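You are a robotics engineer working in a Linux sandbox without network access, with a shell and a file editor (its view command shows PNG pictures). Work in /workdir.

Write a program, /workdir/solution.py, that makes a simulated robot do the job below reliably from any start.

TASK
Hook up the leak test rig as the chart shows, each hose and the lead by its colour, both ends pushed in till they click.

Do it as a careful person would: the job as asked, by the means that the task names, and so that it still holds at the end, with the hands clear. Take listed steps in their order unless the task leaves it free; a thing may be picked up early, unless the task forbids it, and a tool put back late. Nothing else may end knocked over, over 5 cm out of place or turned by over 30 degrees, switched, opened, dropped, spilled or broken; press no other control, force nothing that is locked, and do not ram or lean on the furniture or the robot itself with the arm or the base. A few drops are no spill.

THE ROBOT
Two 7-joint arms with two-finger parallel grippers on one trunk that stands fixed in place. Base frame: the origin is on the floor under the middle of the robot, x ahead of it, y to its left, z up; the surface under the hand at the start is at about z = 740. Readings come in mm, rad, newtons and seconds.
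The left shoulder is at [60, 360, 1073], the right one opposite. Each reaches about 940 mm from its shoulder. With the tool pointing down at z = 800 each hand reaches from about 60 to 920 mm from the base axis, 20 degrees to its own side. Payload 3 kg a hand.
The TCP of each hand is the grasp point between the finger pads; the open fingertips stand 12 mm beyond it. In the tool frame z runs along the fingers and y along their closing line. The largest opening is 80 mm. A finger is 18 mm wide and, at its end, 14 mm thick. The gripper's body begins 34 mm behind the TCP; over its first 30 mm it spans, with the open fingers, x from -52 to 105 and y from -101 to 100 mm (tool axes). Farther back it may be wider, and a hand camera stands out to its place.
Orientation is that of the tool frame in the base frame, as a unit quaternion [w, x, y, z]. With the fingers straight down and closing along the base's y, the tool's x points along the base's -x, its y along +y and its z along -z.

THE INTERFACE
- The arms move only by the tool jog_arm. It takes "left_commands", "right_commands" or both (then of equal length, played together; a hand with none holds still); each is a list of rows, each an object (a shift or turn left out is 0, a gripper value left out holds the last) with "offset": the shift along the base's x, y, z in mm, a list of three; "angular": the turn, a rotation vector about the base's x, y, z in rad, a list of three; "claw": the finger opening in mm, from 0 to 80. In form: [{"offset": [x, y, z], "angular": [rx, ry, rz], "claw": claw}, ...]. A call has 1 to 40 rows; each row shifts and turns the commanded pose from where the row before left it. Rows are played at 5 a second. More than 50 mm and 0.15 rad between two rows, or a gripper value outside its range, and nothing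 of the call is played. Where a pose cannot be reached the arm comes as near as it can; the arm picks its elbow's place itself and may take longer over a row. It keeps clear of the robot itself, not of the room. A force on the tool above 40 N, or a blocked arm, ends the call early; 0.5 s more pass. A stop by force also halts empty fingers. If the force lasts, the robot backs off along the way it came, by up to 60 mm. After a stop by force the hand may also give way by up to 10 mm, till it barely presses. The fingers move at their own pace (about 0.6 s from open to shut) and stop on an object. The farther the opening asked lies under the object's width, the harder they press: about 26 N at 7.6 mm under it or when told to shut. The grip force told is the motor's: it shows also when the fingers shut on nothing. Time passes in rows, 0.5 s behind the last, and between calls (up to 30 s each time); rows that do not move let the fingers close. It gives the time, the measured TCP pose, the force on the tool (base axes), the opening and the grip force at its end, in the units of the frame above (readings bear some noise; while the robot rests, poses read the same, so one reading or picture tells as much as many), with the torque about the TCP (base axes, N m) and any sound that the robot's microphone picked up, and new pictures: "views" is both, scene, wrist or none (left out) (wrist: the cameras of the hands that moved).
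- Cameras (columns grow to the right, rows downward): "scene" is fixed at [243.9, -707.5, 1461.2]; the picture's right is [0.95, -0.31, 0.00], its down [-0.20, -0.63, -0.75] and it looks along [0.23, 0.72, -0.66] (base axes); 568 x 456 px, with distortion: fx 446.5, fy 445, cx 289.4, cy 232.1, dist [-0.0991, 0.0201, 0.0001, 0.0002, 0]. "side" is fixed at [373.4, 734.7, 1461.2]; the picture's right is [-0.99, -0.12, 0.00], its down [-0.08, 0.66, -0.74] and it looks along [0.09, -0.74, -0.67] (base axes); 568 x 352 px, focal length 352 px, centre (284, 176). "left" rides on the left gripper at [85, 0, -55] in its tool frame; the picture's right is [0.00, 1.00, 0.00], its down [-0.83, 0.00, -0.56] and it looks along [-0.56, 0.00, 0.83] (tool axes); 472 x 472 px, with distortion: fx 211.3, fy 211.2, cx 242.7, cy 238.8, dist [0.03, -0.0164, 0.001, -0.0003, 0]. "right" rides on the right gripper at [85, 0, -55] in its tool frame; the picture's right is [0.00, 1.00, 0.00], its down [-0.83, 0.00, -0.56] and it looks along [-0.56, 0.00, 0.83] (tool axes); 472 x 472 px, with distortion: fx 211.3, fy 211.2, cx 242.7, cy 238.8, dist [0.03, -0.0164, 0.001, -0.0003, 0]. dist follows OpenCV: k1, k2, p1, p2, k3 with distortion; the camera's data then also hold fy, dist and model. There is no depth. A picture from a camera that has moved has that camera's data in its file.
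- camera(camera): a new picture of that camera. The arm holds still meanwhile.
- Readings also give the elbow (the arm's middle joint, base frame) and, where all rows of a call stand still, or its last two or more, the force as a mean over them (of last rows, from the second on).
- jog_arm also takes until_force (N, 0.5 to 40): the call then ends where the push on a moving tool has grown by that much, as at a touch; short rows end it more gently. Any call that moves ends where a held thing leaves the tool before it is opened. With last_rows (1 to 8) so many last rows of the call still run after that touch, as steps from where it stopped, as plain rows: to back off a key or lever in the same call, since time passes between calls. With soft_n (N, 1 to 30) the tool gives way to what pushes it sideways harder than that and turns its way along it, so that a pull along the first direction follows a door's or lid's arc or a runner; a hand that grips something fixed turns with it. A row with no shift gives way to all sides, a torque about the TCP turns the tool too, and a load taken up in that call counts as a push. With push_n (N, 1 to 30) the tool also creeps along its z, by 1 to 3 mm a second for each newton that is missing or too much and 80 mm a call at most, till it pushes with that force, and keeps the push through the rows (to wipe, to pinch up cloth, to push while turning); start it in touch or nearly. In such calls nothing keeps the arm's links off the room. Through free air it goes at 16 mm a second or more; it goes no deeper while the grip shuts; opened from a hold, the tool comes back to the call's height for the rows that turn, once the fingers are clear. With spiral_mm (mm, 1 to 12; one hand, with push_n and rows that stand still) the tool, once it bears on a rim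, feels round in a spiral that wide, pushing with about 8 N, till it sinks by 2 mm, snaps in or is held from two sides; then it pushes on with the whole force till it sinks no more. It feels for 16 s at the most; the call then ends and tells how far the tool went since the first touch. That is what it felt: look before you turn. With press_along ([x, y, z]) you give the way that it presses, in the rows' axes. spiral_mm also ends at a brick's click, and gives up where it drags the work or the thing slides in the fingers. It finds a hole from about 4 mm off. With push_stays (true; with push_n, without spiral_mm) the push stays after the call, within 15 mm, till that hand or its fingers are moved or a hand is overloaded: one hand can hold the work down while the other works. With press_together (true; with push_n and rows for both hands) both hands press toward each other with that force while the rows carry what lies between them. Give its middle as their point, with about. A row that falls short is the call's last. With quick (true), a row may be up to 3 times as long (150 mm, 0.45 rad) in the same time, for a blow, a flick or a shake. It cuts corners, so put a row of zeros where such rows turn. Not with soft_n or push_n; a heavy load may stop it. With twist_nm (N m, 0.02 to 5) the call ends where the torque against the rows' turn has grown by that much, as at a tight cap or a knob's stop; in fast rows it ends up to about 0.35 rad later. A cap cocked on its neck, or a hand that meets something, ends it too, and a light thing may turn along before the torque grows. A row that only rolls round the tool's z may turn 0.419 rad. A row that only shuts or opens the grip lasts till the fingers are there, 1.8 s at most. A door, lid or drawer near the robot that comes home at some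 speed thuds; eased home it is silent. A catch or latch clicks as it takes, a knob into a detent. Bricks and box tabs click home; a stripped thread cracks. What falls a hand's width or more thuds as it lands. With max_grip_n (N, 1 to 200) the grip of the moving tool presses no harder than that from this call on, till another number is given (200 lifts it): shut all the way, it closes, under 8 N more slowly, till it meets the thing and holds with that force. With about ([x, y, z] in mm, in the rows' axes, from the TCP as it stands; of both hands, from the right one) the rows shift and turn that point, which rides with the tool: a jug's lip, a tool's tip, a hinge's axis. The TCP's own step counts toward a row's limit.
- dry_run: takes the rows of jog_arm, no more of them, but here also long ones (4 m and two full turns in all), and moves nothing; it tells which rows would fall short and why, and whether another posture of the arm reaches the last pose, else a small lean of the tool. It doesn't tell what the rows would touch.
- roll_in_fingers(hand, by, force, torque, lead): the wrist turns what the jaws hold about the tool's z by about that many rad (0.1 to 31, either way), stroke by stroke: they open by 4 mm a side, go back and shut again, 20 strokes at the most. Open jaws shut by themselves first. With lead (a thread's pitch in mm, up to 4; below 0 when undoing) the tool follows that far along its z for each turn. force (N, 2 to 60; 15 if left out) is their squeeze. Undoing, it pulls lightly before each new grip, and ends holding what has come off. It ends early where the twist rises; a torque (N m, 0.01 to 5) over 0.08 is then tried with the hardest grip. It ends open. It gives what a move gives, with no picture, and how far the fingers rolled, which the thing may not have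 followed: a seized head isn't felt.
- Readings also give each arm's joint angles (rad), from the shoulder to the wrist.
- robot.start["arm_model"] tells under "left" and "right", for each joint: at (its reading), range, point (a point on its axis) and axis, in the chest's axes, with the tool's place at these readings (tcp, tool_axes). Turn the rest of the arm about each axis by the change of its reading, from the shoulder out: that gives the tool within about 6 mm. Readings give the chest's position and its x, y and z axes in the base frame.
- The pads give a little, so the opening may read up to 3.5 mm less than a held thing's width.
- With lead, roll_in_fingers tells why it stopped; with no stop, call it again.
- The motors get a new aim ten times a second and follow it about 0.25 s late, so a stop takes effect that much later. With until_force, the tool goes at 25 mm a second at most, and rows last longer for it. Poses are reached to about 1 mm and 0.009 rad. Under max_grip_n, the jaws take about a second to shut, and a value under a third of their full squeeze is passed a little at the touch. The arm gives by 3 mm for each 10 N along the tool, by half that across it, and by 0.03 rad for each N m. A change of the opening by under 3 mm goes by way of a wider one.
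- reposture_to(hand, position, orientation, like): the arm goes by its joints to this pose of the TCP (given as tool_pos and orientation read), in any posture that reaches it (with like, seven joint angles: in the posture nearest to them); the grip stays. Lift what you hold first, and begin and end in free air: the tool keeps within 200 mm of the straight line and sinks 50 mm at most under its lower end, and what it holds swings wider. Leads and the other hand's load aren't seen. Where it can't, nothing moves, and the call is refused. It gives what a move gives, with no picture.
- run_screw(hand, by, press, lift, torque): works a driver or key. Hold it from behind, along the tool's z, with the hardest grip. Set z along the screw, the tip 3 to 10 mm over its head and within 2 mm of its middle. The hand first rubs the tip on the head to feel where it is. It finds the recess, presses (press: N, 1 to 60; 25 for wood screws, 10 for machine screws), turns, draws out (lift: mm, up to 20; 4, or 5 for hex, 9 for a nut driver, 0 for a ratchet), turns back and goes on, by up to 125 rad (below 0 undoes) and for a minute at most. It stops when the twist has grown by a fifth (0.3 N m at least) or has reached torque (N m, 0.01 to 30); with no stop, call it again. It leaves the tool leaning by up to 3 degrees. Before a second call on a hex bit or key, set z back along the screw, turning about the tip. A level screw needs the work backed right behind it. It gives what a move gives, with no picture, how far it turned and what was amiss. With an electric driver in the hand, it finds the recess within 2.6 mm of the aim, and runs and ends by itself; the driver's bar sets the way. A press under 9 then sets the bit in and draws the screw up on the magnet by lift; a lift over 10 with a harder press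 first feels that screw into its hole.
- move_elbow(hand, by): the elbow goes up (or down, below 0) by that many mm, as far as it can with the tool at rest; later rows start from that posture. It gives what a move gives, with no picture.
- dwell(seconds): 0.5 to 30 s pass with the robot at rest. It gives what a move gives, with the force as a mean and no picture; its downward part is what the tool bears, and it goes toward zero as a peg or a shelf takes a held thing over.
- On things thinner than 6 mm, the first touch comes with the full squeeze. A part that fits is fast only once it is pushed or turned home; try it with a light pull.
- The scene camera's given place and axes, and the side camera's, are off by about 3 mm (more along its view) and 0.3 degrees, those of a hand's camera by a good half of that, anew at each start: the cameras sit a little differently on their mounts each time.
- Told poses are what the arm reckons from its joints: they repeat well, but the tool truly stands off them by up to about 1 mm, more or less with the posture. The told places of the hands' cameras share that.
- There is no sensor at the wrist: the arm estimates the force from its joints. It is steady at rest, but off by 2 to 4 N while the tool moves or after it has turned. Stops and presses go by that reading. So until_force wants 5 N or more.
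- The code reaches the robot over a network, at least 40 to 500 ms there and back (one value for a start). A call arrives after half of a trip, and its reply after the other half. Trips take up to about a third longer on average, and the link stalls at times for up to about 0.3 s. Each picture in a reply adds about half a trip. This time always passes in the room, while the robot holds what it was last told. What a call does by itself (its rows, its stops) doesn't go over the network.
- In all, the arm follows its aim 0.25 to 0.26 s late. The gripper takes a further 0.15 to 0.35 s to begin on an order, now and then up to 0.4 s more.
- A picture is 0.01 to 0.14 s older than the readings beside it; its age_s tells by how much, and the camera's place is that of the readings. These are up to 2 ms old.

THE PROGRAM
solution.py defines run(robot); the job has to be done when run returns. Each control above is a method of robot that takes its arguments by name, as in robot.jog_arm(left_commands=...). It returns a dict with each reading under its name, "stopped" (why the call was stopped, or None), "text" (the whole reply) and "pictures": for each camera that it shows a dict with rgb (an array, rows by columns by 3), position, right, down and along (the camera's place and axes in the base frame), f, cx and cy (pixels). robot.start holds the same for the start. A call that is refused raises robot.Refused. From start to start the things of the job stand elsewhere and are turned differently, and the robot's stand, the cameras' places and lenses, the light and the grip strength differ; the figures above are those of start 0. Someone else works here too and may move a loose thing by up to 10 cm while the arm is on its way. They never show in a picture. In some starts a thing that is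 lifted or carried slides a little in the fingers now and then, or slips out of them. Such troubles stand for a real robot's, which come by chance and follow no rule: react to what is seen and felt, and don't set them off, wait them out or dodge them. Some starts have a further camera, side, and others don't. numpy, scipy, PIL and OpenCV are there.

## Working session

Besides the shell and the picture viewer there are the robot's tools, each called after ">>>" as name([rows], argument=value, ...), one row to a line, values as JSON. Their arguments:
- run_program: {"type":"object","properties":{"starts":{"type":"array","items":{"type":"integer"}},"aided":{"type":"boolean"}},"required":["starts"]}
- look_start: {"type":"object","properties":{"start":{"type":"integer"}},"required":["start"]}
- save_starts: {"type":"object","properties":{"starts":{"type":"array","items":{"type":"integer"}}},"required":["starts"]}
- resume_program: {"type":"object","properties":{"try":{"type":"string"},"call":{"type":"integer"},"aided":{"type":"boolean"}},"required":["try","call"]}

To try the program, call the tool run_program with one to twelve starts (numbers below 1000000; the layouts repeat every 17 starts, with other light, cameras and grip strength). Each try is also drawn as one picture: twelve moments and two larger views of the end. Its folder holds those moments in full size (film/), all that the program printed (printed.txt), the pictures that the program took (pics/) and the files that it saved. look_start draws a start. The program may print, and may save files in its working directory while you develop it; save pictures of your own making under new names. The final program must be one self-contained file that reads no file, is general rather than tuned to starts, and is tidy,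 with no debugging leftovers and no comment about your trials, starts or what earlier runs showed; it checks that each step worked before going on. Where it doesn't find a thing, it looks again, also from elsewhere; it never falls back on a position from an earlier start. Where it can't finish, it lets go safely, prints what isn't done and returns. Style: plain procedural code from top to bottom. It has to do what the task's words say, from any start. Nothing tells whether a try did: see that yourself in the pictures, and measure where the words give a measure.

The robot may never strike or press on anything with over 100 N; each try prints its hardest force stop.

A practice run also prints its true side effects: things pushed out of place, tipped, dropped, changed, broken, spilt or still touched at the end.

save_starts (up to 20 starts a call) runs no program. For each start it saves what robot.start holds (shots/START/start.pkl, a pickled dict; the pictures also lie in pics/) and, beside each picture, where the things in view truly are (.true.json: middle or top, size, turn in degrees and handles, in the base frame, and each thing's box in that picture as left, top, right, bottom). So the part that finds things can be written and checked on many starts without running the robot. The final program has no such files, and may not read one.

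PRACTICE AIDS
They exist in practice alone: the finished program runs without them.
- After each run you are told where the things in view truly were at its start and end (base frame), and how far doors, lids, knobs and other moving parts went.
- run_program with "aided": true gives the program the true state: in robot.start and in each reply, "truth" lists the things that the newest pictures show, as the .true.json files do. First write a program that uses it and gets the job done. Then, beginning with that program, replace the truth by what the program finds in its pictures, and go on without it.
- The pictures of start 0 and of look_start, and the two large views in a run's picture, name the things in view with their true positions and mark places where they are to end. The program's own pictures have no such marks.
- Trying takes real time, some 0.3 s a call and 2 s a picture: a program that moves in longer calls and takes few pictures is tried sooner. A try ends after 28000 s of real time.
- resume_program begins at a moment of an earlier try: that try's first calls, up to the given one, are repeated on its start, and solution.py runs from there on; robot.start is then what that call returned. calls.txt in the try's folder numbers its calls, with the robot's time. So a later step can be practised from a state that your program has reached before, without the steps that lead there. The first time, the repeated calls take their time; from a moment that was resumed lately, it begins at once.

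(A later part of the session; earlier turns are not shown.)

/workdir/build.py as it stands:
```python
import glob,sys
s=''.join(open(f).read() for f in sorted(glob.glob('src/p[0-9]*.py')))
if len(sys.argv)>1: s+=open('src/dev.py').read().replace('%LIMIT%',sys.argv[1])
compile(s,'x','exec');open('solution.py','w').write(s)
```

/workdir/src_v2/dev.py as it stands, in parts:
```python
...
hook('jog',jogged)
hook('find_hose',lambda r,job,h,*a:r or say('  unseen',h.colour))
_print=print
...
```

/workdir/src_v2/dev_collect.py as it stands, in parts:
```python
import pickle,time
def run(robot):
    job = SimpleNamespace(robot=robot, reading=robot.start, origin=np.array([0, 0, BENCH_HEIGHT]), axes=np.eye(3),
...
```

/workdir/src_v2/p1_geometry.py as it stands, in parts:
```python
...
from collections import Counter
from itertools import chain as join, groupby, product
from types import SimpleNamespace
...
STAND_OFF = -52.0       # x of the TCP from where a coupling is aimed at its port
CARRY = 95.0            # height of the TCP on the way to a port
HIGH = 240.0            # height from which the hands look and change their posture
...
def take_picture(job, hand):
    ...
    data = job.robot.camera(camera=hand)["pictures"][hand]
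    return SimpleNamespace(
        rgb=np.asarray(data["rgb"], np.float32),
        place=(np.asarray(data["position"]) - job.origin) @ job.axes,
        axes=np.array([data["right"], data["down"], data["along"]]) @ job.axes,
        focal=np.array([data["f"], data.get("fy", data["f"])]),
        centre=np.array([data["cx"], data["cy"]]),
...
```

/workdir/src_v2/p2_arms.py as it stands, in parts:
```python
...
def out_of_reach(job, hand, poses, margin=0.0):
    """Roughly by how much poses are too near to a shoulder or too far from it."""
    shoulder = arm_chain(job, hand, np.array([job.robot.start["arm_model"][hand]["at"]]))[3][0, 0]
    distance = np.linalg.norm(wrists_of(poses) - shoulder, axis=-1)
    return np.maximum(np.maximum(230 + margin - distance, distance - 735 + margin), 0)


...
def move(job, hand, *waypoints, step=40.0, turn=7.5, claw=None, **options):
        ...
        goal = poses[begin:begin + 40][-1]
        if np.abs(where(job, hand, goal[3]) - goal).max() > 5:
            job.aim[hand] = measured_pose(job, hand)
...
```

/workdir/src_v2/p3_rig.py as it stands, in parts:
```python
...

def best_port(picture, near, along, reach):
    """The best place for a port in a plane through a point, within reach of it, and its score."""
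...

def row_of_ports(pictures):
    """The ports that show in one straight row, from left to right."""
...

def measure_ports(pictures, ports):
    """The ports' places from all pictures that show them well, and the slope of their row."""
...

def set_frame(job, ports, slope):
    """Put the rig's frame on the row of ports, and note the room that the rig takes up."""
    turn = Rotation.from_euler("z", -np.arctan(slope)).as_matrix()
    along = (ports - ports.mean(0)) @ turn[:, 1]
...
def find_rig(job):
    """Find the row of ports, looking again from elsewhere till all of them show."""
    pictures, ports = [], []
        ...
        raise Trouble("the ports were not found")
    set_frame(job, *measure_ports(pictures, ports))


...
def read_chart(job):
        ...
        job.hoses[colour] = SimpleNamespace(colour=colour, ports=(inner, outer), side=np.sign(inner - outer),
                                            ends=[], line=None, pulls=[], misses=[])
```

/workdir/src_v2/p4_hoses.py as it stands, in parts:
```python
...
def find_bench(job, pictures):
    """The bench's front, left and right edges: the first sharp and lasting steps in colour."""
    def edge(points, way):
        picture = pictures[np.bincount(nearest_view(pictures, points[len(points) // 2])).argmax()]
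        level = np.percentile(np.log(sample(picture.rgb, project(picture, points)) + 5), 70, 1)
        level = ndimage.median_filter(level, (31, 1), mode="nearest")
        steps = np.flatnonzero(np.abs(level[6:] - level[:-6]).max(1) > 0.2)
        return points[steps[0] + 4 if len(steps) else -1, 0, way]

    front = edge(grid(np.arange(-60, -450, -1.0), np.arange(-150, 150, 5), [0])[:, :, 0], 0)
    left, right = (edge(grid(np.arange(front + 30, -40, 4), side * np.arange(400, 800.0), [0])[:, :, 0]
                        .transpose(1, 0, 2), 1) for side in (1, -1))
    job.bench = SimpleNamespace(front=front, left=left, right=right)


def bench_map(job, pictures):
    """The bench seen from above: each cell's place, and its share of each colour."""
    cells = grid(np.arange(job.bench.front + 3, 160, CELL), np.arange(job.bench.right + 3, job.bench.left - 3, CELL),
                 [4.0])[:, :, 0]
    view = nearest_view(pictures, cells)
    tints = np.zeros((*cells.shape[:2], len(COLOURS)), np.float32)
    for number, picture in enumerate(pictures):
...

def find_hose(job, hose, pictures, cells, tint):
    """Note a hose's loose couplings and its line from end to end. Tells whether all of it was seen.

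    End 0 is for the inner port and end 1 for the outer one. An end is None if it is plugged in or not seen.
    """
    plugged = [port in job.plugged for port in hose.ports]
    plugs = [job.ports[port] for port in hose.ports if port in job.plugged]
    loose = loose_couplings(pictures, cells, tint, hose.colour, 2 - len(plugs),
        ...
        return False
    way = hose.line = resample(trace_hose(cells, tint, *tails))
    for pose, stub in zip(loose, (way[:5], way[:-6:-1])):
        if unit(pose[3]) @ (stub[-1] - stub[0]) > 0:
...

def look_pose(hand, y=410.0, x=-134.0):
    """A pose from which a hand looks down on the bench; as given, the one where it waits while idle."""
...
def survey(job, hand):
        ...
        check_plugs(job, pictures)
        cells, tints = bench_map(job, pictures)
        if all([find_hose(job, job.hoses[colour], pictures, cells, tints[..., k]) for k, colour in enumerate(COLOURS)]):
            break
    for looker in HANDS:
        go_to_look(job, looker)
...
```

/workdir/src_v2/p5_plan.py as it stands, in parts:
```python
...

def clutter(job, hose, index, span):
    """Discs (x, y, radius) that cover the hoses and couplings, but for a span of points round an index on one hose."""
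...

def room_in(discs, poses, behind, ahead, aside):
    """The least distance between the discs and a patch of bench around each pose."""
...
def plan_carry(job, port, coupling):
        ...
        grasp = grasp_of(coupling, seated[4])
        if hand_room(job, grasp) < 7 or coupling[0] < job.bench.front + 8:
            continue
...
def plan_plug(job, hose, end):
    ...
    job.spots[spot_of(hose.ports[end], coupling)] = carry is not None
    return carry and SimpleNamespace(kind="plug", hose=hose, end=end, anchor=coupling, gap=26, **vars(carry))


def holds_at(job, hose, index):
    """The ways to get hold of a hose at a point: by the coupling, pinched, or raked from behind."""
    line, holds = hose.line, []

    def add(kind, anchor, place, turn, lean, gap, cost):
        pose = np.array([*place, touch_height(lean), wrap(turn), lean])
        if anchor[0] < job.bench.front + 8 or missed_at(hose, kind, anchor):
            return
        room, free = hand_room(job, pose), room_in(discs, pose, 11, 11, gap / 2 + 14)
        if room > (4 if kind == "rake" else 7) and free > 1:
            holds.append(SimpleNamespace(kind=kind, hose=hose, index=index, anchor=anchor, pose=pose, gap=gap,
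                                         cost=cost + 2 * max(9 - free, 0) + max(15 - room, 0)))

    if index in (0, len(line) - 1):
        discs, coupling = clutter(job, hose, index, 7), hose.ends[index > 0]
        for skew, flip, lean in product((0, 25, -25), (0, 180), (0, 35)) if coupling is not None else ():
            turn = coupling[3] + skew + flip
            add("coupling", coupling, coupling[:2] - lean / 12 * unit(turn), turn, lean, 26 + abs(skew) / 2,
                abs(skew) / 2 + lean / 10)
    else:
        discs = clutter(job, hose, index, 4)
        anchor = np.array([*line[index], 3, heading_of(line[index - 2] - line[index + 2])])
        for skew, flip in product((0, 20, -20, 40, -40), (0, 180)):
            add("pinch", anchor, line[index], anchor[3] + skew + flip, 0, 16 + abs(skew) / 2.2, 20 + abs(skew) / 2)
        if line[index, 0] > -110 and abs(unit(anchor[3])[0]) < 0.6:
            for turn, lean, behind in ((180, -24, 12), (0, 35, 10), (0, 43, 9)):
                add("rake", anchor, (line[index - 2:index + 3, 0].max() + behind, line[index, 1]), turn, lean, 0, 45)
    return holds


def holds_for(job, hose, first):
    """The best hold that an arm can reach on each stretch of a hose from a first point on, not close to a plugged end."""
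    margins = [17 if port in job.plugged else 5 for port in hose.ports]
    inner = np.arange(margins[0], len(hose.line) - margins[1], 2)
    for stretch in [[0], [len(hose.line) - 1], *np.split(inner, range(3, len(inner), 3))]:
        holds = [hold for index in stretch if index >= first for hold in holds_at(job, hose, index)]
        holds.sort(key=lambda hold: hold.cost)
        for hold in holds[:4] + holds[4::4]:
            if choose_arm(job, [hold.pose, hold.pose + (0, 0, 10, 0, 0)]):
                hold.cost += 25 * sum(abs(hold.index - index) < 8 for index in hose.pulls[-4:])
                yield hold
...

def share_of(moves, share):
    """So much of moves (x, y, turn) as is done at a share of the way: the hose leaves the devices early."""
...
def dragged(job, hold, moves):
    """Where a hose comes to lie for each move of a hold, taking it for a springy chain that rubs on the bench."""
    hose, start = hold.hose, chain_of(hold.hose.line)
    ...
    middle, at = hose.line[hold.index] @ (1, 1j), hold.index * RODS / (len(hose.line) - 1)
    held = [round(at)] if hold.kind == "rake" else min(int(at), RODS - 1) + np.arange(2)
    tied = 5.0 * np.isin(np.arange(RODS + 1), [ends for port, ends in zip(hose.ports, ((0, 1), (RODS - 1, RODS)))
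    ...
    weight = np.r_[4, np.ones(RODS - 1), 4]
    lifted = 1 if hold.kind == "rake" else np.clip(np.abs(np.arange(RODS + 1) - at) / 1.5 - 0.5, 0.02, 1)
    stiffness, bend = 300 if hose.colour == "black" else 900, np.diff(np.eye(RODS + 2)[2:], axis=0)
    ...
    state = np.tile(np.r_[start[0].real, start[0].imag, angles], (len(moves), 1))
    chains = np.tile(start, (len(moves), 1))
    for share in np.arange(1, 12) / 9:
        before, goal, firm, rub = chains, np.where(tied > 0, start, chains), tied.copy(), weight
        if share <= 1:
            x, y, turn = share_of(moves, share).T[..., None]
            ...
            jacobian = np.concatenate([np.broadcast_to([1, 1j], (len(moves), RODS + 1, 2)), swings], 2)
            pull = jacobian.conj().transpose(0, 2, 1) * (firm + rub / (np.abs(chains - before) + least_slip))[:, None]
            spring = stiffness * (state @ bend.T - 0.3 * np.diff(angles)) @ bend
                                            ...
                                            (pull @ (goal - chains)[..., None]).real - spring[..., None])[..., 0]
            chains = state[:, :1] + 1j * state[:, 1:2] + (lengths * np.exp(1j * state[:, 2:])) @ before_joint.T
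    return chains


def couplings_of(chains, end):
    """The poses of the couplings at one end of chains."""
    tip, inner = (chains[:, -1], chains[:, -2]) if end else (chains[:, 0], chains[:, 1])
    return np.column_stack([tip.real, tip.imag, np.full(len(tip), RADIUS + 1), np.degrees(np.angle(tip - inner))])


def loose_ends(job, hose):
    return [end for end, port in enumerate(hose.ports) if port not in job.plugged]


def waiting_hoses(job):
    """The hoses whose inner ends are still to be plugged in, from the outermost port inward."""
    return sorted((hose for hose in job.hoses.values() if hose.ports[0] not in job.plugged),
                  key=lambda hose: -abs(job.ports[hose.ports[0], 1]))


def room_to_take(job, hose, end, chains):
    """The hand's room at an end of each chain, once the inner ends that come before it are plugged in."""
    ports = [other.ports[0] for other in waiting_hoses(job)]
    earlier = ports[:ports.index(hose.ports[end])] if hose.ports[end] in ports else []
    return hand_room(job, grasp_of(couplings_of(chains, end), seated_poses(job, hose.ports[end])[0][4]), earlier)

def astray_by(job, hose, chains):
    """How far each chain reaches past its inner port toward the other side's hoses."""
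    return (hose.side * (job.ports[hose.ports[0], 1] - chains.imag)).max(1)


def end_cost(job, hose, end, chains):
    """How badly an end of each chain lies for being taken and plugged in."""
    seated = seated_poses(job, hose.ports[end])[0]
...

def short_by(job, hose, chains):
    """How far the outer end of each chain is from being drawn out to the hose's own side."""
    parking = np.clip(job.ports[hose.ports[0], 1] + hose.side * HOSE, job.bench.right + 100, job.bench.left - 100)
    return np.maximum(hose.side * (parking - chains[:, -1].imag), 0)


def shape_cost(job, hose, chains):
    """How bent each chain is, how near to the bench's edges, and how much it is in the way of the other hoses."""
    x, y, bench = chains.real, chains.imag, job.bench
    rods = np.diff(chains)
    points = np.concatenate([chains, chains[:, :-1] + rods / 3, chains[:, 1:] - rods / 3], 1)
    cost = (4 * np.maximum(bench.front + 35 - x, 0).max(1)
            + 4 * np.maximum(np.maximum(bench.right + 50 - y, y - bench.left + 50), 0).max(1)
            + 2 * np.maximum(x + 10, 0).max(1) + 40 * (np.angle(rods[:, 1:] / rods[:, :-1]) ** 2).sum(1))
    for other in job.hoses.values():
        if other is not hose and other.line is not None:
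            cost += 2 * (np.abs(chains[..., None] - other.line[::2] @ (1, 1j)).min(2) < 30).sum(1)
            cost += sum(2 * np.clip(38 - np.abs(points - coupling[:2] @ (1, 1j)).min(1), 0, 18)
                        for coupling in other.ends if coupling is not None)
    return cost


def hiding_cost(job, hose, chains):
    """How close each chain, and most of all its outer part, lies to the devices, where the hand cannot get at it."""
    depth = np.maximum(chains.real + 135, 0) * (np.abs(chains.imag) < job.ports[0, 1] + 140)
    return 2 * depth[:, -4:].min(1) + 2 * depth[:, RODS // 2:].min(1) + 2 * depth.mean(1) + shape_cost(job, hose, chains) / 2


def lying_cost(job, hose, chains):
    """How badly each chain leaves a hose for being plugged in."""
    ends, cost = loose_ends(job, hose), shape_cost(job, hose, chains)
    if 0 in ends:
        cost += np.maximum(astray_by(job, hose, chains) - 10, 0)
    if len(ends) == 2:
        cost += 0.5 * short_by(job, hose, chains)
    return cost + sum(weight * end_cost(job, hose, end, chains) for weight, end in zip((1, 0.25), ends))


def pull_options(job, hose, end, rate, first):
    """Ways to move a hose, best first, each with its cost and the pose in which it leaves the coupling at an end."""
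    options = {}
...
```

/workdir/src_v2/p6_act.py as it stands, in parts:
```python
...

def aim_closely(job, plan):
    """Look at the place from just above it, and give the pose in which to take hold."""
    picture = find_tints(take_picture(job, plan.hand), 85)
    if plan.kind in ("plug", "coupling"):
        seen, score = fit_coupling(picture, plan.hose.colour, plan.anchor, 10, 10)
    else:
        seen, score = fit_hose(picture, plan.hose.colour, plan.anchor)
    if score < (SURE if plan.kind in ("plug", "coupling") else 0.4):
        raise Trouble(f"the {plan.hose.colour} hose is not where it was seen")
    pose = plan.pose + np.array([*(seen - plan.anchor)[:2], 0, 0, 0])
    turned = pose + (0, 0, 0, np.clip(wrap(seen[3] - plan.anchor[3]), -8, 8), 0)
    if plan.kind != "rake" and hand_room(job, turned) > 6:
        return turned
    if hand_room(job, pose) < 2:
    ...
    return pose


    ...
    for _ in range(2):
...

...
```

```bash
cd /workdir && python - <<'E'
import re
def sub(f,a,b):
    s=open(f).read();assert s.count(a)==1,(f,a,s.count(a));open(f,'w').write(s.replace(a,b))
def cut(f,a,b,new):
    s=open(f).read();i=s.index(a);j=s.index(b,i+1) if b else len(s);open(f,'w').write(s[:i]+new+s[j:])
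import glob
p1,p2,p3,p4,p5,p6=sorted(glob.glob('src/p[0-9]*.py'))
sub(p1,'''    return SimpleNamespace(
        rgb=np.asarray(data["rgb"], np.float32),
        place=(np.asarray(data["position"]) - job.origin) @ job.axes,
        axes=np.array([data["right"], data["down"], data["along"]]) @ job.axes,
''','''    axes = np.array([data["right"], data["down"], data["along"]]) @ job.axes
    shift, turn = job.mounts[hand] @ axes
    return SimpleNamespace(
        rgb=np.asarray(data["rgb"], np.float32), hand=hand,
        place=(np.asarray(data["position"]) - job.origin) @ job.axes + shift,
        axes=Rotation.from_rotvec(turn).apply(axes),
''')
sub(p2,'''    """Roughly by how much poses are too near to a shoulder or too far from it."""''','''    """Roughly by how much poses are too near to a shoulder, too far from it or too far on the other side."""''')
sub(p2,'''    return np.maximum(np.maximum(230 + margin - distance, distance - 735 + margin), 0)
''','''    across = -SIDE[hand] * (np.asarray(poses)[..., 1] + job.origin[1])
    return np.maximum(np.max([230 - distance, distance - 735, across - 290], 0) + margin, 0)
''')
sub(p2,'''        if np.abs(where(job, hand, goal[3]) - goal).max() > 5:''','''        if np.abs(where(job, hand, goal[3]) - goal).max() > 6:''')
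cut(p3,'def best_port(','def row_of_ports','''def best_port(picture, near):
    """The best place for a port close to a point and at its height, and its score."""
    for steps in (np.arange(-12, 12.1, 1.0), np.arange(-1, 1.1, 0.2)):
        centres = near + grid(steps, steps, [0]).reshape(-1, 3)
        score = port_score(picture, centres)
        near = centres[score.argmax()]
    return near, score.max()


''')
cut(p3,'def measure_ports','def set_frame','''def measure_ports(job, pictures, ports):
    """The ports' places that fit all pictures best. Notes how far each camera sits shifted and turned on its hand."""
    doubt = np.r_[np.tile((1.7, 1.7, 2.5, 0.003, 0.003, 0.003), len(HANDS)), np.full(2 * PORTS, 10)]
    rows, offsets = [np.diag(0.6 / doubt)], [np.zeros(len(doubt))]
    for picture, (number, port) in product(pictures, enumerate(ports)):
        seen, score = best_port(picture, port)
        ray = seen - picture.place
        if score > 0.6 and ray[0] > 0.3 * np.linalg.norm(ray):
            across = np.eye(3) - np.outer(ray, ray) / (ray @ ray)
            by_mount, by_port = np.zeros((len(HANDS), 6, 3)), np.zeros((PORTS, 2, 3))
            by_mount[HANDS.index(picture.hand)] = -np.vstack([picture.axes, np.cross(picture.axes, ray)])
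            by_port[number] = np.eye(3)[:2]
            rows.append(across @ np.vstack([*by_mount, *by_port]).T)
            offsets.append(across @ (seen - port))
    mounts, shifts = np.split(np.linalg.lstsq(np.vstack(rows), np.concatenate(offsets), rcond=None)[0], [6 * len(HANDS)])
    job.mounts = dict(zip(HANDS, mounts.reshape(-1, 2, 3)))
    return ports + np.insert(shifts.reshape(-1, 2), 2, 0, 1)


''')
sub(p3,'def set_frame(job, ports, slope):','def set_frame(job, ports):')
sub(p3,'-np.arctan(slope)).as_matrix()','-np.arctan(np.polyfit(ports[:, 1], ports[:, 0], 1)[0])).as_matrix()')
sub(p3,'''    set_frame(job, *measure_ports(pictures, ports))
''','''    middle = np.array([*ports.mean(0)[:2], 0, 0, 0])
    for hand, other in (HANDS, HANDS[::-1]):
        take_posture(job, other, middle + look_pose(other))
        for pose in (look_pose(hand, 0), (-170, 100 * SIDE[hand], HIGH, 90 * SIDE[hand], 20)):
            take_posture(job, hand, middle + pose)
            pictures.append(take_picture(job, hand))
    set_frame(job, measure_ports(job, pictures, ports))
''')
sub(p3,'"""Find the row of ports, looking again from elsewhere till all of them show."""','"""Find the row of ports, looking again from elsewhere till all of them show, and measure it from more sides."""')
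sub(p3,'ends=[], line=None, pulls=[], misses=[])','ends=[], line=None, under=set(), pulls=[], misses=[])')
# ---- perception
cut(p4,'    def edge(points, way):','def bench_map','''    def edge(points, way):
        picture = pictures[np.bincount(nearest_view(pictures, points[len(points) // 2])).argmax()]
        level = np.percentile(np.log(sample(picture.rgb, project(picture, points)) + 5), 70, 1)
        level = ndimage.median_filter(level, (41, 1), mode="reflect")
        steps = np.flatnonzero(np.abs(level[6:] - level[:-6]).max(1) > 0.2)
        return points[steps[0] + 4 if len(steps) else -1, 0, way]

    front = edge(grid(np.arange(-150, -450, -1.0), np.arange(-150, 150, 5), [0])[:, :, 0], 0)
    left, right = (edge(grid(np.arange(front + 30, -40, 4), side * np.arange(450, 800.0), [0])[:, :, 0]
                        .transpose(1, 0, 2), 1) for side in (1, -1))
    job.bench = SimpleNamespace(front=front, left=left, right=right)


def edge_room(job, x, y):
    """How far places are from the bench's nearest edge; below 0 beyond it."""
    return np.minimum(x - job.bench.front, np.minimum(y - job.bench.right, job.bench.left - y))


''')
sub(p4,'''    way = hose.line = resample(trace_hose(cells, tint, *tails))
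''','''    way = resample(trace_hose(cells, tint, *tails))
    if len(tails) == 1 and edge_room(job, *way[-1]) < 15:
        hanging = max(HOSE + BODY + 2 * FERRULE - LINK * (len(way) - 1), LINK)
        way = resample(np.vstack([way, way[-1] + hanging * unit(heading_of(way[-1] - way[-3]))]))
    hose.line = way
''')
sub(p4,'''    End 0 is for the inner port and end 1 for the outer one. An end is None if it is plugged in or not seen.
''','''    End 0 is for the inner port and end 1 for the outer one. An end is None if it is plugged in or not seen.
    A part that hangs over the bench's edge is taken to lie flat beyond it.
''')
sub(p4,'''def look_pose(''','''def crossings(chains, other):
    """Which rods of chains cross which rods of another chain, and where. Points are complex numbers."""
    starts, rods, others = chains[..., :-1, None], np.diff(chains)[..., None], np.diff(other)
    apart, slant = (other[:-1] - starts).conj(), (rods.conj() * others).imag + 1e-9
    along, along_other = (apart * others).imag / slant, (apart * rods).imag / slant
    return (along >= 0) & (along < 1) & (along_other >= 0) & (along_other < 1), along


def note_layers(job, pictures):
    """Note for each hose which others lie across it."""
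    hoses = [hose for hose in job.hoses.values() if hose.line is not None]
    for hose in hoses:
        hose.under = set()
    for pair in combinations(hoses, 2):
        line = pair[0].line
        crossed, along = crossings(line @ (1, 1j), pair[1].line @ (1, 1j))
        for rod, share in zip(np.nonzero(crossed)[0], along[crossed]):
            points = grid((-2, 0, 2), (-2, 0, 2), [0]).reshape(-1, 3) + (*line[rod] + share * (line[rod + 1] - line[rod]), 5)
            picture = pictures[nearest_view(pictures, points)[0]]
            lower, upper = sorted(pair, key=lambda hose: tints_at(picture, points, COLOURS.index(hose.colour)).sum())
            lower.under.add(upper.colour)


def look_pose(''')
sub(p1,'import chain as join, groupby, product','import chain as join, combinations, groupby, product')
sub(p4,'''        cells, tints = bench_map(job, pictures)
        if all([find_hose(job, job.hoses[colour], pictures, cells, tints[..., k]) for k, colour in enumerate(COLOURS)]):
            break
''','''        maps = [(views, *bench_map(job, views)) for views in (pictures, pictures[:1])]
        seen = [find_hose(job, hose, *maps[not loose_ends(job, hose)]) for hose in job.hoses.values()]
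        note_layers(job, pictures)
        if all(seen):
            break
''')
sub(p4,'def find_hose(job, hose, pictures, cells, tint):','''def loose_ends(job, hose):
    return [end for end, port in enumerate(hose.ports) if port not in job.plugged]


def find_hose(job, hose, pictures, cells, tints):''')
sub(p4,'''    plugged = [port in job.plugged for port in hose.ports]
''','''    tint, plugged = tints[..., COLOURS.index(hose.colour)], [port in job.plugged for port in hose.ports]
''')
sub(p5,'''def loose_ends(job, hose):
    return [end for end, port in enumerate(hose.ports) if port not in job.plugged]


''','')
# ---- planner
cut(p5,'def clutter(','def room_in','''def clutter(job, hose, index, span, lines=True):
    """Discs (x, y, radius) that cover the couplings and the hoses' lines, but for a span round an index on one hose."""
    discs = [np.array([(1e4, 1e4, 0.0)])]
    for other in job.hoses.values():
        if other.line is None:
            continue
        kept = (np.abs(np.arange(len(other.line)) - index) > span) | (other is not hose)
        discs.append(np.insert(other.line[kept & lines], 2, 4.0, 1))
        for pose, counts in zip(other.ends, kept[[0, -1]]):
            if pose is not None and counts:
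                along = np.array([-20, -7, 0, 7, 19, 26])
                discs.append(np.column_stack([pose[:2] + along[:, None] * unit(pose[3]), (4, 9, 9, 9, 4, 4)]))
    return np.vstack(discs)


''')
cut(p5,'def holds_at(','def share_of','''def holds_at(job, hose, index):
    """The ways to get hold of a hose at a point: gripping its coupling, pinching it, or pressing on it to drag it.

    Upright fingers that grip a coupling may stand on other hoses.
    """
    line, at_end, holds = hose.line, index in (0, len(hose.line) - 1), []
    anchor = hose.ends[index > 0] if at_end else np.array([*line[index], 3, heading_of(line[index - 2] - line[index + 2])])
    if anchor is None or edge_room(job, *anchor[:2]) < 8:
        return []
    everything, couplings = (clutter(job, hose, index, 7 if at_end else 4, lines) for lines in (True, False))

    def add(kind, turn, lean, behind, gap, cost):
        pose = np.array([*anchor[:2] - behind * unit(turn), touch_height(lean), wrap(turn), lean])
        free, raised = (room_in(discs, pose, 11, 11, gap / 2 + 14) for discs in (everything, couplings))
        if free < 1 and (kind == "grip" and lean == 0 or kind == "press" and at_end):
            free, cost = raised, cost + 25
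        room = hand_room(job, pose)
        if room > (3 if kind == "press" else 7) and free > 1 and not missed_at(hose, kind, anchor):
            holds.append(SimpleNamespace(kind=kind, hose=hose, index=index, anchor=anchor, pose=pose, gap=gap,
                                         cost=cost + 2 * max(9 - free, 0) + max(15 - room, 0)))

    for skew, flip in product((0, 20, -20, 40, -40), (0, 180)):
        if not at_end:
            add("pinch", anchor[3] + skew + flip, 0, 0, 16 + abs(skew) / 2.2, 20 + abs(skew) / 2)
        elif abs(skew) < 30:
            for lean in (0, 35):
                add("grip", anchor[3] + skew + flip, lean, lean / 12, 26 + abs(skew) / 2, abs(skew) / 2 + lean / 10)
    leaning = [(180, -20), (180, -29), (0, 35), (0, 43)] if anchor[0] > -110 else []
    for turn, lean in [(anchor[3] + 90, 0), (anchor[3] - 90, 0), *leaning]:
        add("press", turn, lean, (18 if at_end else 5) * np.sin(np.radians(lean)), 0, 55 + abs(lean) / 3)
    return holds


def holds_for(job, hose):
    """The best hold that an arm can reach on each stretch of a hose, not close to a plugged end."""
    margins = [17 if port in job.plugged else 5 for port in hose.ports]
    inner = np.arange(margins[0], len(hose.line) - margins[1], 2)
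    for stretch in [[0], [len(hose.line) - 1], *np.split(inner, range(3, len(inner), 3))]:
        holds = sorted((hold for index in stretch for hold in holds_at(job, hose, index)), key=lambda hold: hold.cost)
        for hold in holds[:4] + holds[4::3]:
            if choose_arm(job, [hold.pose, hold.pose + (0, 0, 10, 0, 0)]):
                hold.cost += 25 * sum(abs(hold.index - index) < 8 for index in hose.pulls[-4:])
                yield hold
                break


def moves_for(job, hold):
    """Some moves (x, y, turn) worth weighing for a hold."""
    hose, x = hold.hose, hold.anchor[0]
    moves = job.random.uniform((job.bench.front + 38 - x, -170, -70), (-60 - x, 170, 70), (500, 3))
    if hold.kind == "press":
        moves[:, 2] = 0
    elif hold.index > len(hose.line) / 2 and hose.ports[0] not in job.plugged:
        moves[::2, 1] += 300 * hose.side
    for port, length in zip(hose.ports, (hold.index, len(hose.line) - hold.index)):
        if port in job.plugged:
            plug = job.ports[port, :2] - (BODY + FERRULE, 0)
            slack = max(LINK * length - 80, np.linalg.norm(hold.anchor[:2] - plug))
            moves = moves[np.linalg.norm(hold.anchor[:2] + moves[:, :2] - plug, axis=1) <= slack]
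    drops = hold.pose + np.insert(moves, [2, 3], 0, 1)
    reach = np.min([out_of_reach(job, hand, drops) + out_of_reach(job, hand, hold.pose) for hand in HANDS], 0)
    return moves[(np.hypot(moves[:, 0], moves[:, 1]) > 25) & (reach < 10)]


''')
sub(p5,'''    """Where a hose comes to lie for each move of a hold, taking it for a springy chain that rubs on the bench."""''','''    """How a hose lies at the stages of each move of a hold, taking it for a springy chain that rubs on the bench."""''')
sub(p5,'held = [round(at)] if hold.kind == "rake"','held = [round(at)] if hold.kind == "press"')
sub(p5,'lifted = 1 if hold.kind == "rake"','lifted = 1 if hold.kind == "press"')
sub(p5,'''    chains = np.tile(start, (len(moves), 1))
    for share in np.arange(1, 12) / 9:
        before, goal, firm, rub = chains, np.where(tied > 0, start, chains), tied.copy(), weight
''','''    stages = [np.tile(start, (len(moves), 1))]
    for share in np.arange(1, 12) / 9:
        chains = stages[-1]
        goal, firm, rub = np.where(tied > 0, start, chains), tied.copy(), weight
''')
sub(p5,'np.abs(chains - before) + least_slip','np.abs(chains - stages[-1]) + least_slip')
sub(p5,''' @ before_joint.T
    return chains
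''',''' @ before_joint.T
        stages.append(chains)
    return np.array(stages)


def other_hoses(job, hose):
    return [other for other in job.hoses.values() if other is not hose and other.line is not None]


def snag_cost(job, hold, stages):
    """A charge for each move by how far it drags other hoses along.

    Hoses catch on each other where a crossing comes or goes, unless a lifted coupling passes over a lower hose.
    """
    to_go = np.abs(np.diff(stages, axis=0)).max(2)[::-1].cumsum(0)[::-1]
    cost = np.zeros(stages.shape[1])
    for other in other_hoses(job, hold.hose):
        line = chain_of(other.line)
        changes = np.abs(np.diff(crossings(stages, line)[0].sum((2, 3)), axis=0))
        if hold.kind == "grip" and other.colour not in hold.hose.under:
            changes -= crossings(stages[..., -bool(hold.index)].T, line)[0].sum(2).T
        cost += ((20 + to_go / 2) * (changes > 0)).max(0)
    return cost
''')
cut(p5,'def astray_by(','def end_cost','''def astray_by(job, hose, chains):
    """How far each chain reaches past its inner port toward the other side, or has its inner end short of it."""
    past = hose.side * (job.ports[hose.ports[0], 1] - chains.imag)
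    return np.maximum(past.max(1), -past[:, 0])


''')
cut(p5,'def short_by(',None,'''def short_by(job, hose, chains):
    """How far the outer end of each chain is from being drawn out to the hose's own side."""
    parking = np.clip(job.ports[hose.ports[0], 1] + hose.side * HOSE, job.bench.right + 120, job.bench.left - 120)
    return np.maximum(hose.side * (parking - chains[:, -1].imag), 0)


def lane_of(job, hose):
    """The x at which a hose is to wait, in the order in which the hoses of its side lie behind each other."""
    depth = chain_of(hose.line).real[RODS // 2:].mean()
    return job.bench.front / 2 - 38 + sum(27 * np.sign(depth - chain_of(other.line).real[RODS // 2:].mean())
                                          for other in other_hoses(job, hose) if other.side == hose.side)


def tangle_cost(job, hose, chains):
    """How often each chain crosses hoses that are not plugged in, and most of all those of the other side."""
    return sum((25 if other.side == hose.side else 70) * crossings(chains, chain_of(other.line))[0].sum((1, 2))
               for other in other_hoses(job, hose) if len(loose_ends(job, other)) == 2)


def shape_cost(job, hose, chains):
    """How bent each chain is, how near to the bench's edges, and how much it is in the way of the other hoses."""
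    x, y, rods = chains.real, chains.imag, np.diff(chains)
    points = np.concatenate([chains, chains[:, :-1] + rods / 3, chains[:, 1:] - rods / 3], 1)
    edge = edge_room(job, x, y)
    cost = (3 * np.maximum(30 - edge.min(1), 0) + 2 * np.maximum(50 - edge[:, [0, -1]], 0).sum(1)
            + 2 * np.maximum(x + 10, 0).max(1) + 40 * (np.angle(rods[:, 1:] / rods[:, :-1]) ** 2).sum(1))
    for other in other_hoses(job, hose):
        cost += 2 * (np.abs(chains[..., None] - other.line[::2] @ (1, 1j)).min(2) < 30).sum(1)
        cost += sum(2 * np.clip(38 - np.abs(points - coupling[:2] @ (1, 1j)).min(1), 0, 18)
                    for coupling in other.ends if coupling is not None)
    return cost


def lying_cost(job, hose, chains):
    """How badly each chain leaves a hose for being plugged in."""
    ends, cost = loose_ends(job, hose), shape_cost(job, hose, chains)
    if 0 in ends:
        cost += np.maximum(astray_by(job, hose, chains) - 20, 0)
    if len(ends) == 2:
        cost += (0.5 * short_by(job, hose, chains) + 0.5 * np.abs(chains.real - lane_of(job, hose)).mean(1)
                 + tangle_cost(job, hose, chains))
    return cost + sum(weight * end_cost(job, hose, end, chains) for weight, end in zip((1, 0.25), ends))


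def pull_options(job, hose):
    """Ways to move a hose, best first, each with its gain and how it leaves the coupling to be plugged in next."""
    end, options, present = loose_ends(job, hose)[0], {}, lying_cost(job, hose, chain_of(hose.line)[None])[0]
    for hold in holds_for(job, hose):
        moves = moves_for(job, hold)
        if not len(moves):
            continue
        stages = dragged(job, hold, moves)
        snags = snag_cost(job, hold, stages)
        landing = room_in(clutter(job, hose, 0, np.inf), hold.pose + np.insert(moves, [2, 3], 0, 1), 11, 11, 27)
        doubt = 0.04 + 0.008 * min(hold.index, len(hose.line) - hold.index)
        gains = present - (lying_cost(job, hose, stages[-1]) + snags + doubt * np.hypot(moves[:, 0], moves[:, 1])
                           + 0.1 * np.abs(moves[:, 2]) + 2 * np.clip(5 - landing, 0, 15))
        for gain, snag, change, coupling in zip(gains, snags, moves, couplings_of(stages[-1], end)):
            key = hold.index, snag > 0, spot_of(end, coupling)
            if key not in options or gain > options[key].gain:
                options[key] = SimpleNamespace(gain=gain, snag=snag, hold=hold, change=change, coupling=coupling)
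    return sorted(options.values(), key=lambda option: option.hold.cost - option.gain)


def plan_pull(job, hose, gain, snag=np.inf):
    """A plan to move a hose so that it lies better by a gain, with so much snagging at most. None if there is none.

    Moves after which the next end can be carried to its port are preferred.
    """
    if hose.colour not in job.options:
        job.options[hose.colour] = pull_options(job, hose)
    options, hopeful = [option for option in job.options[hose.colour] if option.snag <= snag], []
    end = loose_ends(job, hose)[0]
    port, coupling = hose.ports[end], hose.ends[end]
    if coupling is not None:
        stuck = missed_at(hose, "plug", coupling) or not can_carry(job, port, coupling)
        hopeful = [option for option in options if job.spots.get(spot_of(port, option.coupling), True)
                   and option.gain > max(gain - 100 * stuck, options[0].gain - 70)]
    for option in join((option for option in hopeful[:30] if can_carry(job, port, option.coupling)),
                       [option for option in options if option.gain > gain][:20]):
        hold, lift = option.hold, 0 if option.hold.kind == "press" else 32
        carry = [hold.pose + np.insert(share_of(option.change, share), [2, 3], (lift, 0)) for share in (0, 1 / 3, 1)]
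        path = [hold.pose, *carry, at_height(carry[-1], hold.pose[2])]
        arm = hand_room(job, between(path, 15, 8)).min() > 3 and choose_arm(job, path)
        if arm:
            return SimpleNamespace(**vars(hold), **vars(arm), carry=carry)
    return None


def in_the_way(job, hose):
    """Whether a hose has yet to be drawn out to its own side, with room for the hand at its inner end."""
    chain, patience = chain_of(hose.line)[None], 15 * len(hose.pulls)
    if len(loose_ends(job, hose)) == 2 and (short_by(job, hose, chain) > 90 + patience or tangle_cost(job, hose, chain) >= 70):
        return True
    return astray_by(job, hose, chain) > 60 + patience or room_to_take(job, hose, 0, chain) < 8


def plans_for(job):
    """The steps to try, the most urgent first; None stands for one that cannot be planned.

    First the hoses are drawn apart and away from the devices, so that none will have to be threaded round another.
    Then the inner ends are plugged in from the outermost port inward, and last the outer ends from the innermost out.
    """
    hoses = [hose for hose in job.hoses.values() if hose.line is not None and loose_ends(job, hose)]
    for hose in hoses:
        if edge_room(job, *hose.line[[0, -1]].T).min() < 15 and len(hose.pulls) < 12:
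            yield plan_pull(job, hose, 30)
    waiting = [hose for hose in waiting_hoses(job) if hose.line is not None]
    for snag, hose in product((0, np.inf), sorted(waiting, key=lambda hose: hose.line[:, 0].mean())):
        if len(hose.pulls) < 8 and in_the_way(job, hose):
            yield plan_pull(job, hose, 30, snag)
    outer = sorted((hose for hose in hoses if loose_ends(job, hose) == [1]), key=lambda hose: abs(job.ports[hose.ports[1], 1]))
    for hose in waiting + outer:
        end = loose_ends(job, hose)[0]
        yield plan_plug(job, hose, end)
        if len(hose.pulls) < 12:
            yield plan_pull(job, hose, 20)
            for other in hoses:
                if other is not hose and np.linalg.norm(other.line - hose.line[-end], axis=1).min() < 40:
                    yield plan_pull(job, other, 20)
    for gain, hose in product((0, -60, -200), sorted(hoses, key=lambda hose: len(hose.pulls))):
        yield plan_pull(job, hose, gain)


def next_plan(job):
    job.options = {}
    return next(filter(None, plans_for(job)), None)

''')
sub(p5,'if hand_room(job, grasp) < 7 or coupling[0] < job.bench.front + 8:','if hand_room(job, grasp) < 7 or edge_room(job, *coupling[:2]) < 8:')
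E
cat > roll.py <<'E'
# planner rollouts in my toy model: python roll.py seeds...  (seed<17: as logged layouts if known, else random)
from t12 import *
import sim,os
SRC={}
for s in (51,52,53,54,55,57,58,59,60,61,62): SRC[s]=pickle.load(open(f'v/init{s}.pkl','rb')) if os.path.exists(f'v/init{s}.pkl') else None
for s in SRC:
    if SRC[s] is None:
        LOG,PICS=load(f'015_start{s}');st=LOG[0];job=job_of(st);note_layers(job,[find_tints(pic(PICS,st['npic']+o),51) for o in(-3,-2,-1)]);st=dict(st,hoses=job.hoses,plan=None);pickle.dump(st,open(f'v/init{s}.pkl','wb'));SRC[s]=st
def make(seed):
    r=np.random.default_rng(seed)
    st=SRC[seed if seed in SRC else r.choice(list(SRC))];job=job_of(st);job.random=np.random.default_rng(seed)
    lines={c:h.line for c,h in job.hoses.items()};order=sorted(lines,key=lambda c:-len(job.hoses[c].under)-.1*sum(len(job.hoses[u].under) for u in job.hoses[c].under))
    if seed not in SRC:
        L=[]
        for k in range(5):
            z=SRC[r.choice(list(SRC))];l=sorted(z['hoses'].values(),key=lambda h:h.line[:,0].mean())[k].line.copy()
            if r.random()<.5: l=l*(1,-1)
            L.append(l)
        order=list(r.permutation(sim.COL));lines=dict(zip(r.permutation(sim.COL),L))
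        job.origin=np.array([r.choice([509,559,609,659,709]),r.choice([-113,-63,-13,37,87]),740.])
    return job,sim.World(lines,order,job.boxes,job.bench,mu=1,fl=3e-3,EI=1e-3,mc=.015,seed=seed)
def see(job,w):
    job.plugged=set(w.plugs);P={}
    for c,h in job.hoses.items():
        p=w.pts(c);E=[w.coupling(c,e) for e in(0,1)];pl={h.ports.index(k):e for k,(cc,e) in w.plugs.items() if cc==c}
        flip=(lambda k:pl[k]!=k)(next(iter(pl))) if pl else h.side*(p[0,1]-p[-1,1])>0
        if flip: p,E=p[::-1],E[::-1]
        h.ends=[None if e in pl or p[-e,2]<0 else E[e] for e in(0,1)];P[c]=p;q=p[p[:,2]>-2,:2]
        if len(q)<4: h.line=None;continue
        for e in(0,1):
            if p[-e,2]<-2:
                q=q if e else q[::-1];q=np.vstack([q,q[-1]+max(10,488-22*len(q))*unit(heading_of(q[-1]-q[-3]))]);q=q if e else q[::-1]
        h.line=resample(q);h.under=set()
    for a,b in combinations(job.hoses,2):
        m,al=crossings(P[a][:,:2]@(1,1j),P[b][:,:2]@(1,1j));_,bl=crossings(P[b][:,:2]@(1,1j),P[a][:,:2]@(1,1j))
        for i,j in zip(*np.nonzero(m)):
            za,zb=P[a][i,2]+al[i,j]*(P[a][i+1,2]-P[a][i,2]),P[b][j,2]+bl[j,i]*(P[b][j+1,2]-P[b][j,2])
            job.hoses[a if za<zb else b].under.add(b if za<zb else a)
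def state(job,p): return dict(hoses=copy.deepcopy(job.hoses),plugged=set(job.plugged),ports=job.ports,boxes=job.boxes,bench=job.bench,origin=job.origin,axes=job.axes,plan=copy.deepcopy(p))
def rollout(seed,N=50):
    job,w=make(seed);S=[];o='';cpu=0;edge=99;idle=0
    for n in range(N):
        see(job,w);edge=min(edge,*[edge_room(job,*h.line[[0,-1]].T).min() if h.line is not None else -999 for h in job.hoses.values()])
        t=time.process_time();p=next_plan(job) if len(job.plugged)<10 else None;cpu+=time.process_time()-t;S.append(state(job,p))
        if p is None:
            idle+=1
            if len(job.plugged)==10 or idle>2: break
            continue
        o+=' '+describe(p).replace(':','.')[:-1];h=p.hose
        if p.kind=='plug': w.plug(h.colour,p.anchor,p.carry,h.ports[p.end],job.ports[h.ports[p.end],1])
        else: h.pulls.append(p.index);w.pull(h.colour,p.anchor,p.carry,0 if p.kind=='press' else 32)
    pickle.dump(S,open(f'v/roll{seed}.pkl','wb'))
    return f'{seed}: plugged {len(job.plugged)} steps {n} cpu {cpu:.0f} edge {edge:.0f} o={job.origin[:2].round().astype(int).tolist()}',o
if __name__=='__main__':
    from multiprocessing import Pool
    with Pool(2) as P:
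        for a,o in P.imap_unordered(rollout,[int(s) for s in sys.argv[1:] if s!='v']): print(a,o if 'v' in sys.argv else '',flush=True)
E
cat > vr.py <<'E'
# python vr.py seed:a:b ...
from vl import *
ims=[]
for arg in sys.argv[1:]:
    s,a,b=map(int,arg.split(':'));S=pickle.load(open(f'v/roll{s}.pkl','rb'))
    ims+=[drawl(x,f'{s}/{n}') for n,x in enumerate(S) if a<=n<=b]
sheet(ims,'v/a.png',4,.9)
E
export OMP_NUM_THREADS=1; timeout 570 python roll.py 53 54 61 51 v
```

```text
53: plugged 10 steps 28 cpu 97 edge 25 o=[659, -118]  yel.grip49 gre.grip49 red.pinc35 bla.pinc5 bla.pres49 red.pinc35 red.grip49 red.grip0 bla.grip49 bla.grip0 bla.pinc41 bla.pinc41 bla.grip49 bla.grip0 blu.grip0 blu.grip49 bla.plug0 blu.plug0 gre.plug0 yel.pinc5 yel.plug0 red.plug0 blu.plug1 bla.plug1 gre.grip48 gre.plug1 yel.plug1 red.plug1
54: plugged 10 steps 28 cpu 193 edge 7 o=[510, -64]  yel.grip49 red.pres33 red.grip0 red.pinc35 gre.grip49 blu.grip49 blu.pinc25 blu.pinc13 red.grip49 red.grip0 blu.pinc7 bla.pres9 bla.grip49 red.pinc5 bla.pres0 bla.plug0 blu.plug0 gre.plug0 red.pres0 yel.plug0 red.plug0 blu.plug1 bla.plug1 gre.grip48 gre.plug1 yel.pinc35 yel.plug1 red.plug1
61: plugged 10 steps 19 cpu 141 edge 38 o=[512, -114]  yel.pinc43 red.grip49 blu.grip49 gre.pres49 gre.pinc41 bla.grip49 bla.pinc11 bla.plug0 blu.plug0 gre.pinc11 gre.grip0 gre.plug0 yel.plug0 red.plug0 blu.plug1 bla.plug1 gre.plug1 yel.plug1 red.plug1
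51: plugged 10 steps 23 cpu 116 edge -16 o=[607, -14]  yel.grip49 red.grip0 blu.grip0 blu.grip49 gre.grip49 bla.pres21 bla.pres5 bla.pinc11 bla.pres49 red.pinc11 red.grip0 bla.grip0 bla.plug0 blu.pinc11 blu.plug0 gre.plug0 yel.plug0 red.plug0 blu.plug1 bla.plug1 gre.plug1 yel.plug1 red.plug1
```

```bash
cd /workdir && cat > ed.py <<'E'
import glob
def sub(f,a,b):
    s=open(f).read();assert s.count(a)==1,(f,a,s.count(a));open(f,'w').write(s.replace(a,b))
def cut(f,a,b,new):
    s=open(f).read();i=s.index(a);j=s.index(b,i+1) if b else len(s);open(f,'w').write(s[:i]+new+s[j:])
p1,p2,p3,p4,p5,p6=sorted(glob.glob('src/p[0-9]*.py'))
E
python - <<'E'
from ed import *
sub(p5,'''            holds.append(SimpleNamespace(kind=kind, hose=hose, index=index, anchor=anchor, pose=pose, gap=gap,
                                         cost=cost + 2 * max(9 - free, 0) + max(15 - room, 0)))''','''            holds.append(SimpleNamespace(kind=kind, hose=hose, index=index, at_end=at_end, anchor=anchor, pose=pose,
                                         gap=gap, cost=cost + 2 * max(9 - free, 0) + max(15 - room, 0)))''')
sub(p5,'SimpleNamespace(kind="plug", hose=hose, end=end, anchor=coupling, gap=26, **vars(carry))','SimpleNamespace(kind="plug", hose=hose, end=end, at_end=True, anchor=coupling, gap=26, **vars(carry))')
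cut(p6,'def aim_closely','def look_at_grip','''def aim_closely(job, plan):
    """Look at the place from just above it, and give the pose in which to take hold."""
    picture = find_tints(take_picture(job, plan.hand), 85)
    if plan.at_end:
        seen, score = fit_coupling(picture, plan.hose.colour, plan.anchor, 10, 10)
    else:
        seen, score = fit_hose(picture, plan.hose.colour, plan.anchor)
    if score < (SURE if plan.at_end else 0.4):
        raise Trouble(f"the {plan.hose.colour} hose is not where it was seen")
    pose = plan.pose + np.array([*(seen - plan.anchor)[:2], 0, 0, 0])
    turned = pose + (0, 0, 0, np.clip(wrap(seen[3] - plan.anchor[3]), -8, 8), 0)
    if plan.kind != "press" and hand_room(job, turned) > 6:
        return turned
    for back in range(5):
        if hand_room(job, pose - (back, 0, 0, 0, 0)) > 2.5:
            return pose - (back, 0, 0, 0, 0)
    raise Trouble("there is no room for the hand")


def feel_down(job, hand, pose):
    """Lower the fingertips till they touch; a touch above the bench is tried twice. Gives its height."""
    for _ in range(2):
        move(job, hand, at_height(pose, touch_height(pose[4]) - 5), step=2.5, until_force=6)
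        height = where(job, hand)[2] - touch_height(pose[4])
        if height < 3.5:
            break
    return height


def holds_thing(job, plan):
    """Whether the fingers' gap fits what the plan takes hold of."""
    gap = job.reading[plan.hand + "_finger_gap"]
    return 11 < gap < 18 if plan.kind in ("plug", "grip") else gap < 7.5


def take_hold(job, plan):
    """Bring the hand down to a hose and take hold of it. Gives the pose in which it did."""
    hand, other = plan.hand, HANDS[plan.hand == "left"]
    top, *above, close, _ = plan.down
    poses = np.array([*plan.down, plan.pose, *plan.carry, *plan.up])
    if (SIDE[other] * np.vstack([poses[:, :3], wrists_of(poses)])[:, 1]).max() > 140:
        take_posture(job, other, look_pose(other, 660 - SIDE[other] * job.origin[1]))
    job.failed[hand].append(plan.angles)
    take_posture(job, hand, top, plan.angles)
    check_reach(job, hand, [*above, close, plan.pose, *plan.carry])
    travel(job, hand, *above, close)
    job.failed[hand].pop()
    pose = aim_closely(job, plan)
    set_fingers(job, hand, plan.gap)
    travel(job, hand, at_height(pose, close[2]), *([at_height(pose, pose[2] + 28)] if close[2] < 100 else []), step=20)
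    highest = (24 if plan.at_end else 14) if plan.kind == "press" else 8 if (plan.kind, pose[4]) == ("grip", 0) else 3.5
    if feel_down(job, hand, pose) > highest:
        raise Trouble("the fingers do not get down far enough")
    pose[2] = where(job, hand)[2] + (-2 if plan.kind == "press" else 1)
    move(job, hand, pose)
    if plan.kind != "press":
        set_fingers(job, hand, 0)
    if not holds_thing(job, plan):
        raise Trouble(f"the fingers did not get the {plan.hose.colour} hose alone")
    return pose


def pull(job, plan):
    """Move a hose as planned and lay it down."""
    plan.hose.pulls.append(plan.index)
    pose = take_hold(job, plan)
    if plan.kind == "press":
        travel(job, plan.hand, *(at_height(way, pose[2]) for way in plan.carry[1:]), step=10, until_force=20)
    else:
        travel(job, plan.hand, *(at_height(way, pose[2] + LIFT) for way in (pose, *plan.carry[1:])), step=22, turn=6)
        if move(job, plan.hand, at_height(plan.carry[-1], pose[2] + 1.5), step=3, until_force=7):
            move(job, plan.hand, where(job, plan.hand) + (0, 0, 2, 0, 0))
        set_fingers(job, plan.hand, plan.gap + 4)
    travel(job, plan.hand, *plan.up)


''')
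sub(p5,'0 if option.hold.kind == "press" else 32','0 if option.hold.kind == "press" else LIFT')
sub(p1,'CARRY = 95.0 ','LIFT = 32.0             # of a hose that is moved on the bench\nCARRY = 95.0 ')
sub(p6,'''    set_fingers(job, plan.hand, 28)
    travel(job, plan.hand, *plan.up, step=25)''','''    set_fingers(job, plan.hand, 28)
    job.aim[plan.hand] = measured_pose(job, plan.hand)
    travel(job, plan.hand, *plan.up, step=25)''')
sub(p6,'where(job, hand)[0] > home[0] - 7:','where(job, hand)[0] > home[0] - 8:')
cut(p6,'def let_go','def run(robot)','''def let_go(job, hand):
    """After trouble: lay down on the bench whatever a hand may hold, and raise the hand."""
    job.aim[hand] = measured_pose(job, hand)
    pose = where(job, hand)
    if pose[2] > HIGH - 30:
        return
    if job.reading[hand + "_finger_gap"] < 24 and job.reading[hand + "_finger_force"] > 5:
        if pose[2] > 38:
            move(job, hand, np.array([min(pose[0], -170), *pose[1:]]), step=12)
            feel_down(job, hand, where(job, hand))
        move(job, hand, where(job, hand) + (0, 0, 3, 0, 0))
        set_fingers(job, hand, job.reading[hand + "_finger_gap"] + 16)
    pose = where(job, hand)
    back = pose - (12, 0, 0, 0, 0) if hand_room(job, pose) < 8 else pose
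    way = best_ways_up(job, hand, np.array([job.reading[hand + "_joint angles"]]), pose)[0][0]
    move(job, hand, back + (0, 0, 12, 0, 0), *([at_height(back, HIGH)] if way is None else way), step=25)


# ---------------------------------------------------------------- the job

def hook_up(job):
    """Look, plan and act till every port is plugged, or nothing more can be done."""
    find_rig(job)
    go_to_look(job, "right")
    read_chart(job)
    hand, idle = "left", 0
    for _ in range(70):
        plan, idle = None, idle + 1
        try:
            survey(job, hand)
            if len(job.plugged) == PORTS:
                return
            plan = next_plan(job)
            if plan:
                hand, idle = plan.hand, 0
                (plug if plan.kind == "plug" else pull)(job, plan)
        except Trouble as trouble:
            print("Looking again:", trouble)
            if plan:
                plan.hose.misses.append((plan.kind, plan.anchor))
            for either in HANDS:
                let_go(job, either)
        if idle > 3:
            return
        if idle:
            for hose in job.hoses.values():
                hose.misses.clear()


''')
sub(p6,'''                          spots={}, failed={hand: [] for hand in HANDS}, random=np.random.default_rng(0))''','''                          mounts={hand: np.zeros((2, 3)) for hand in HANDS}, failed={hand: [] for hand in HANDS},
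                          spots={}, options={}, random=np.random.default_rng(0))''')
sub('src/dev.py',"hook('find_hose',","hook('measure_ports',lambda r,job,P,ports:say('mounts',{h:(r1(m[0]),r1(m[1]*57.3)) for h,m in job.mounts.items()},'ports',r1(r[:,:2]),r1((r-ports)[:,:2].mean(0))))\nhook('find_hose',")
E
export OMP_NUM_THREADS=1; cat > t30.py <<'E'
# reach of the calibration poses, and find_bench on logged pictures
from t12 import *
LOG,PICS=load('015_start55');job=job_of(LOG[0]);job.boxes=[]
for ox,oy in product((509,709),(-114,87)):
    job.origin=np.array([ox,oy,740.]);o=[]
    for h in HANDS:
        for pose in (look_pose(h,0),np.array((-170,100*SIDE[h],HIGH,90*SIDE[h],20)),look_pose(h,660-SIDE[h]*oy)):
            a=postures_at(job,h,pose);o.append(round(float(ease_of(job,h,a).max()),2))
    print(ox,oy,o)
for s in range(51,63):
    LOG,PICS=load(f'015_start{s}');st=LOG[0];job=job_of(st);n=st['npic'];find_bench(job,[find_tints(pic(PICS,n+o),51) for o in(-3,-2,-1)]);print(s,*vars(job.bench).values(),end=' | ')
E
python t30.py; python build.py 48; nohup python roll.py $(seq 100 131) > v/r1.txt 2>&1 &
```

```text
509 -114 [0.65, 0.74, 0.57, 0.55, 0.34, 0.59]
509 87 [0.55, 0.43, 0.58, 0.69, 0.77, 0.59]
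709 -114 [0.43, 0.56, 0.65, 0.68, 0.75, 0.64]
709 87 [0.66, 0.74, 0.65, 0.48, 0.6, 0.64]
51 -282.0 638.0 -653.0 | 52 -273.0 637.0 -653.0 | 53 -280.0 642.0 -654.0 | 54 -282.0 638.0 -649.0 | 55 -282.0 640.0 -651.0 | 56 -279.0 638.0 -653.0 | 57 -281.0 641.0 -652.0 | 58 -284.0 643.0 -654.0 | 59 -280.0 641.0 -655.0 | 60 -281.0 639.0 -652.0 | 61 -286.0 640.0 -652.0 | 62 -277.0 639.0 -655.0 | 
```

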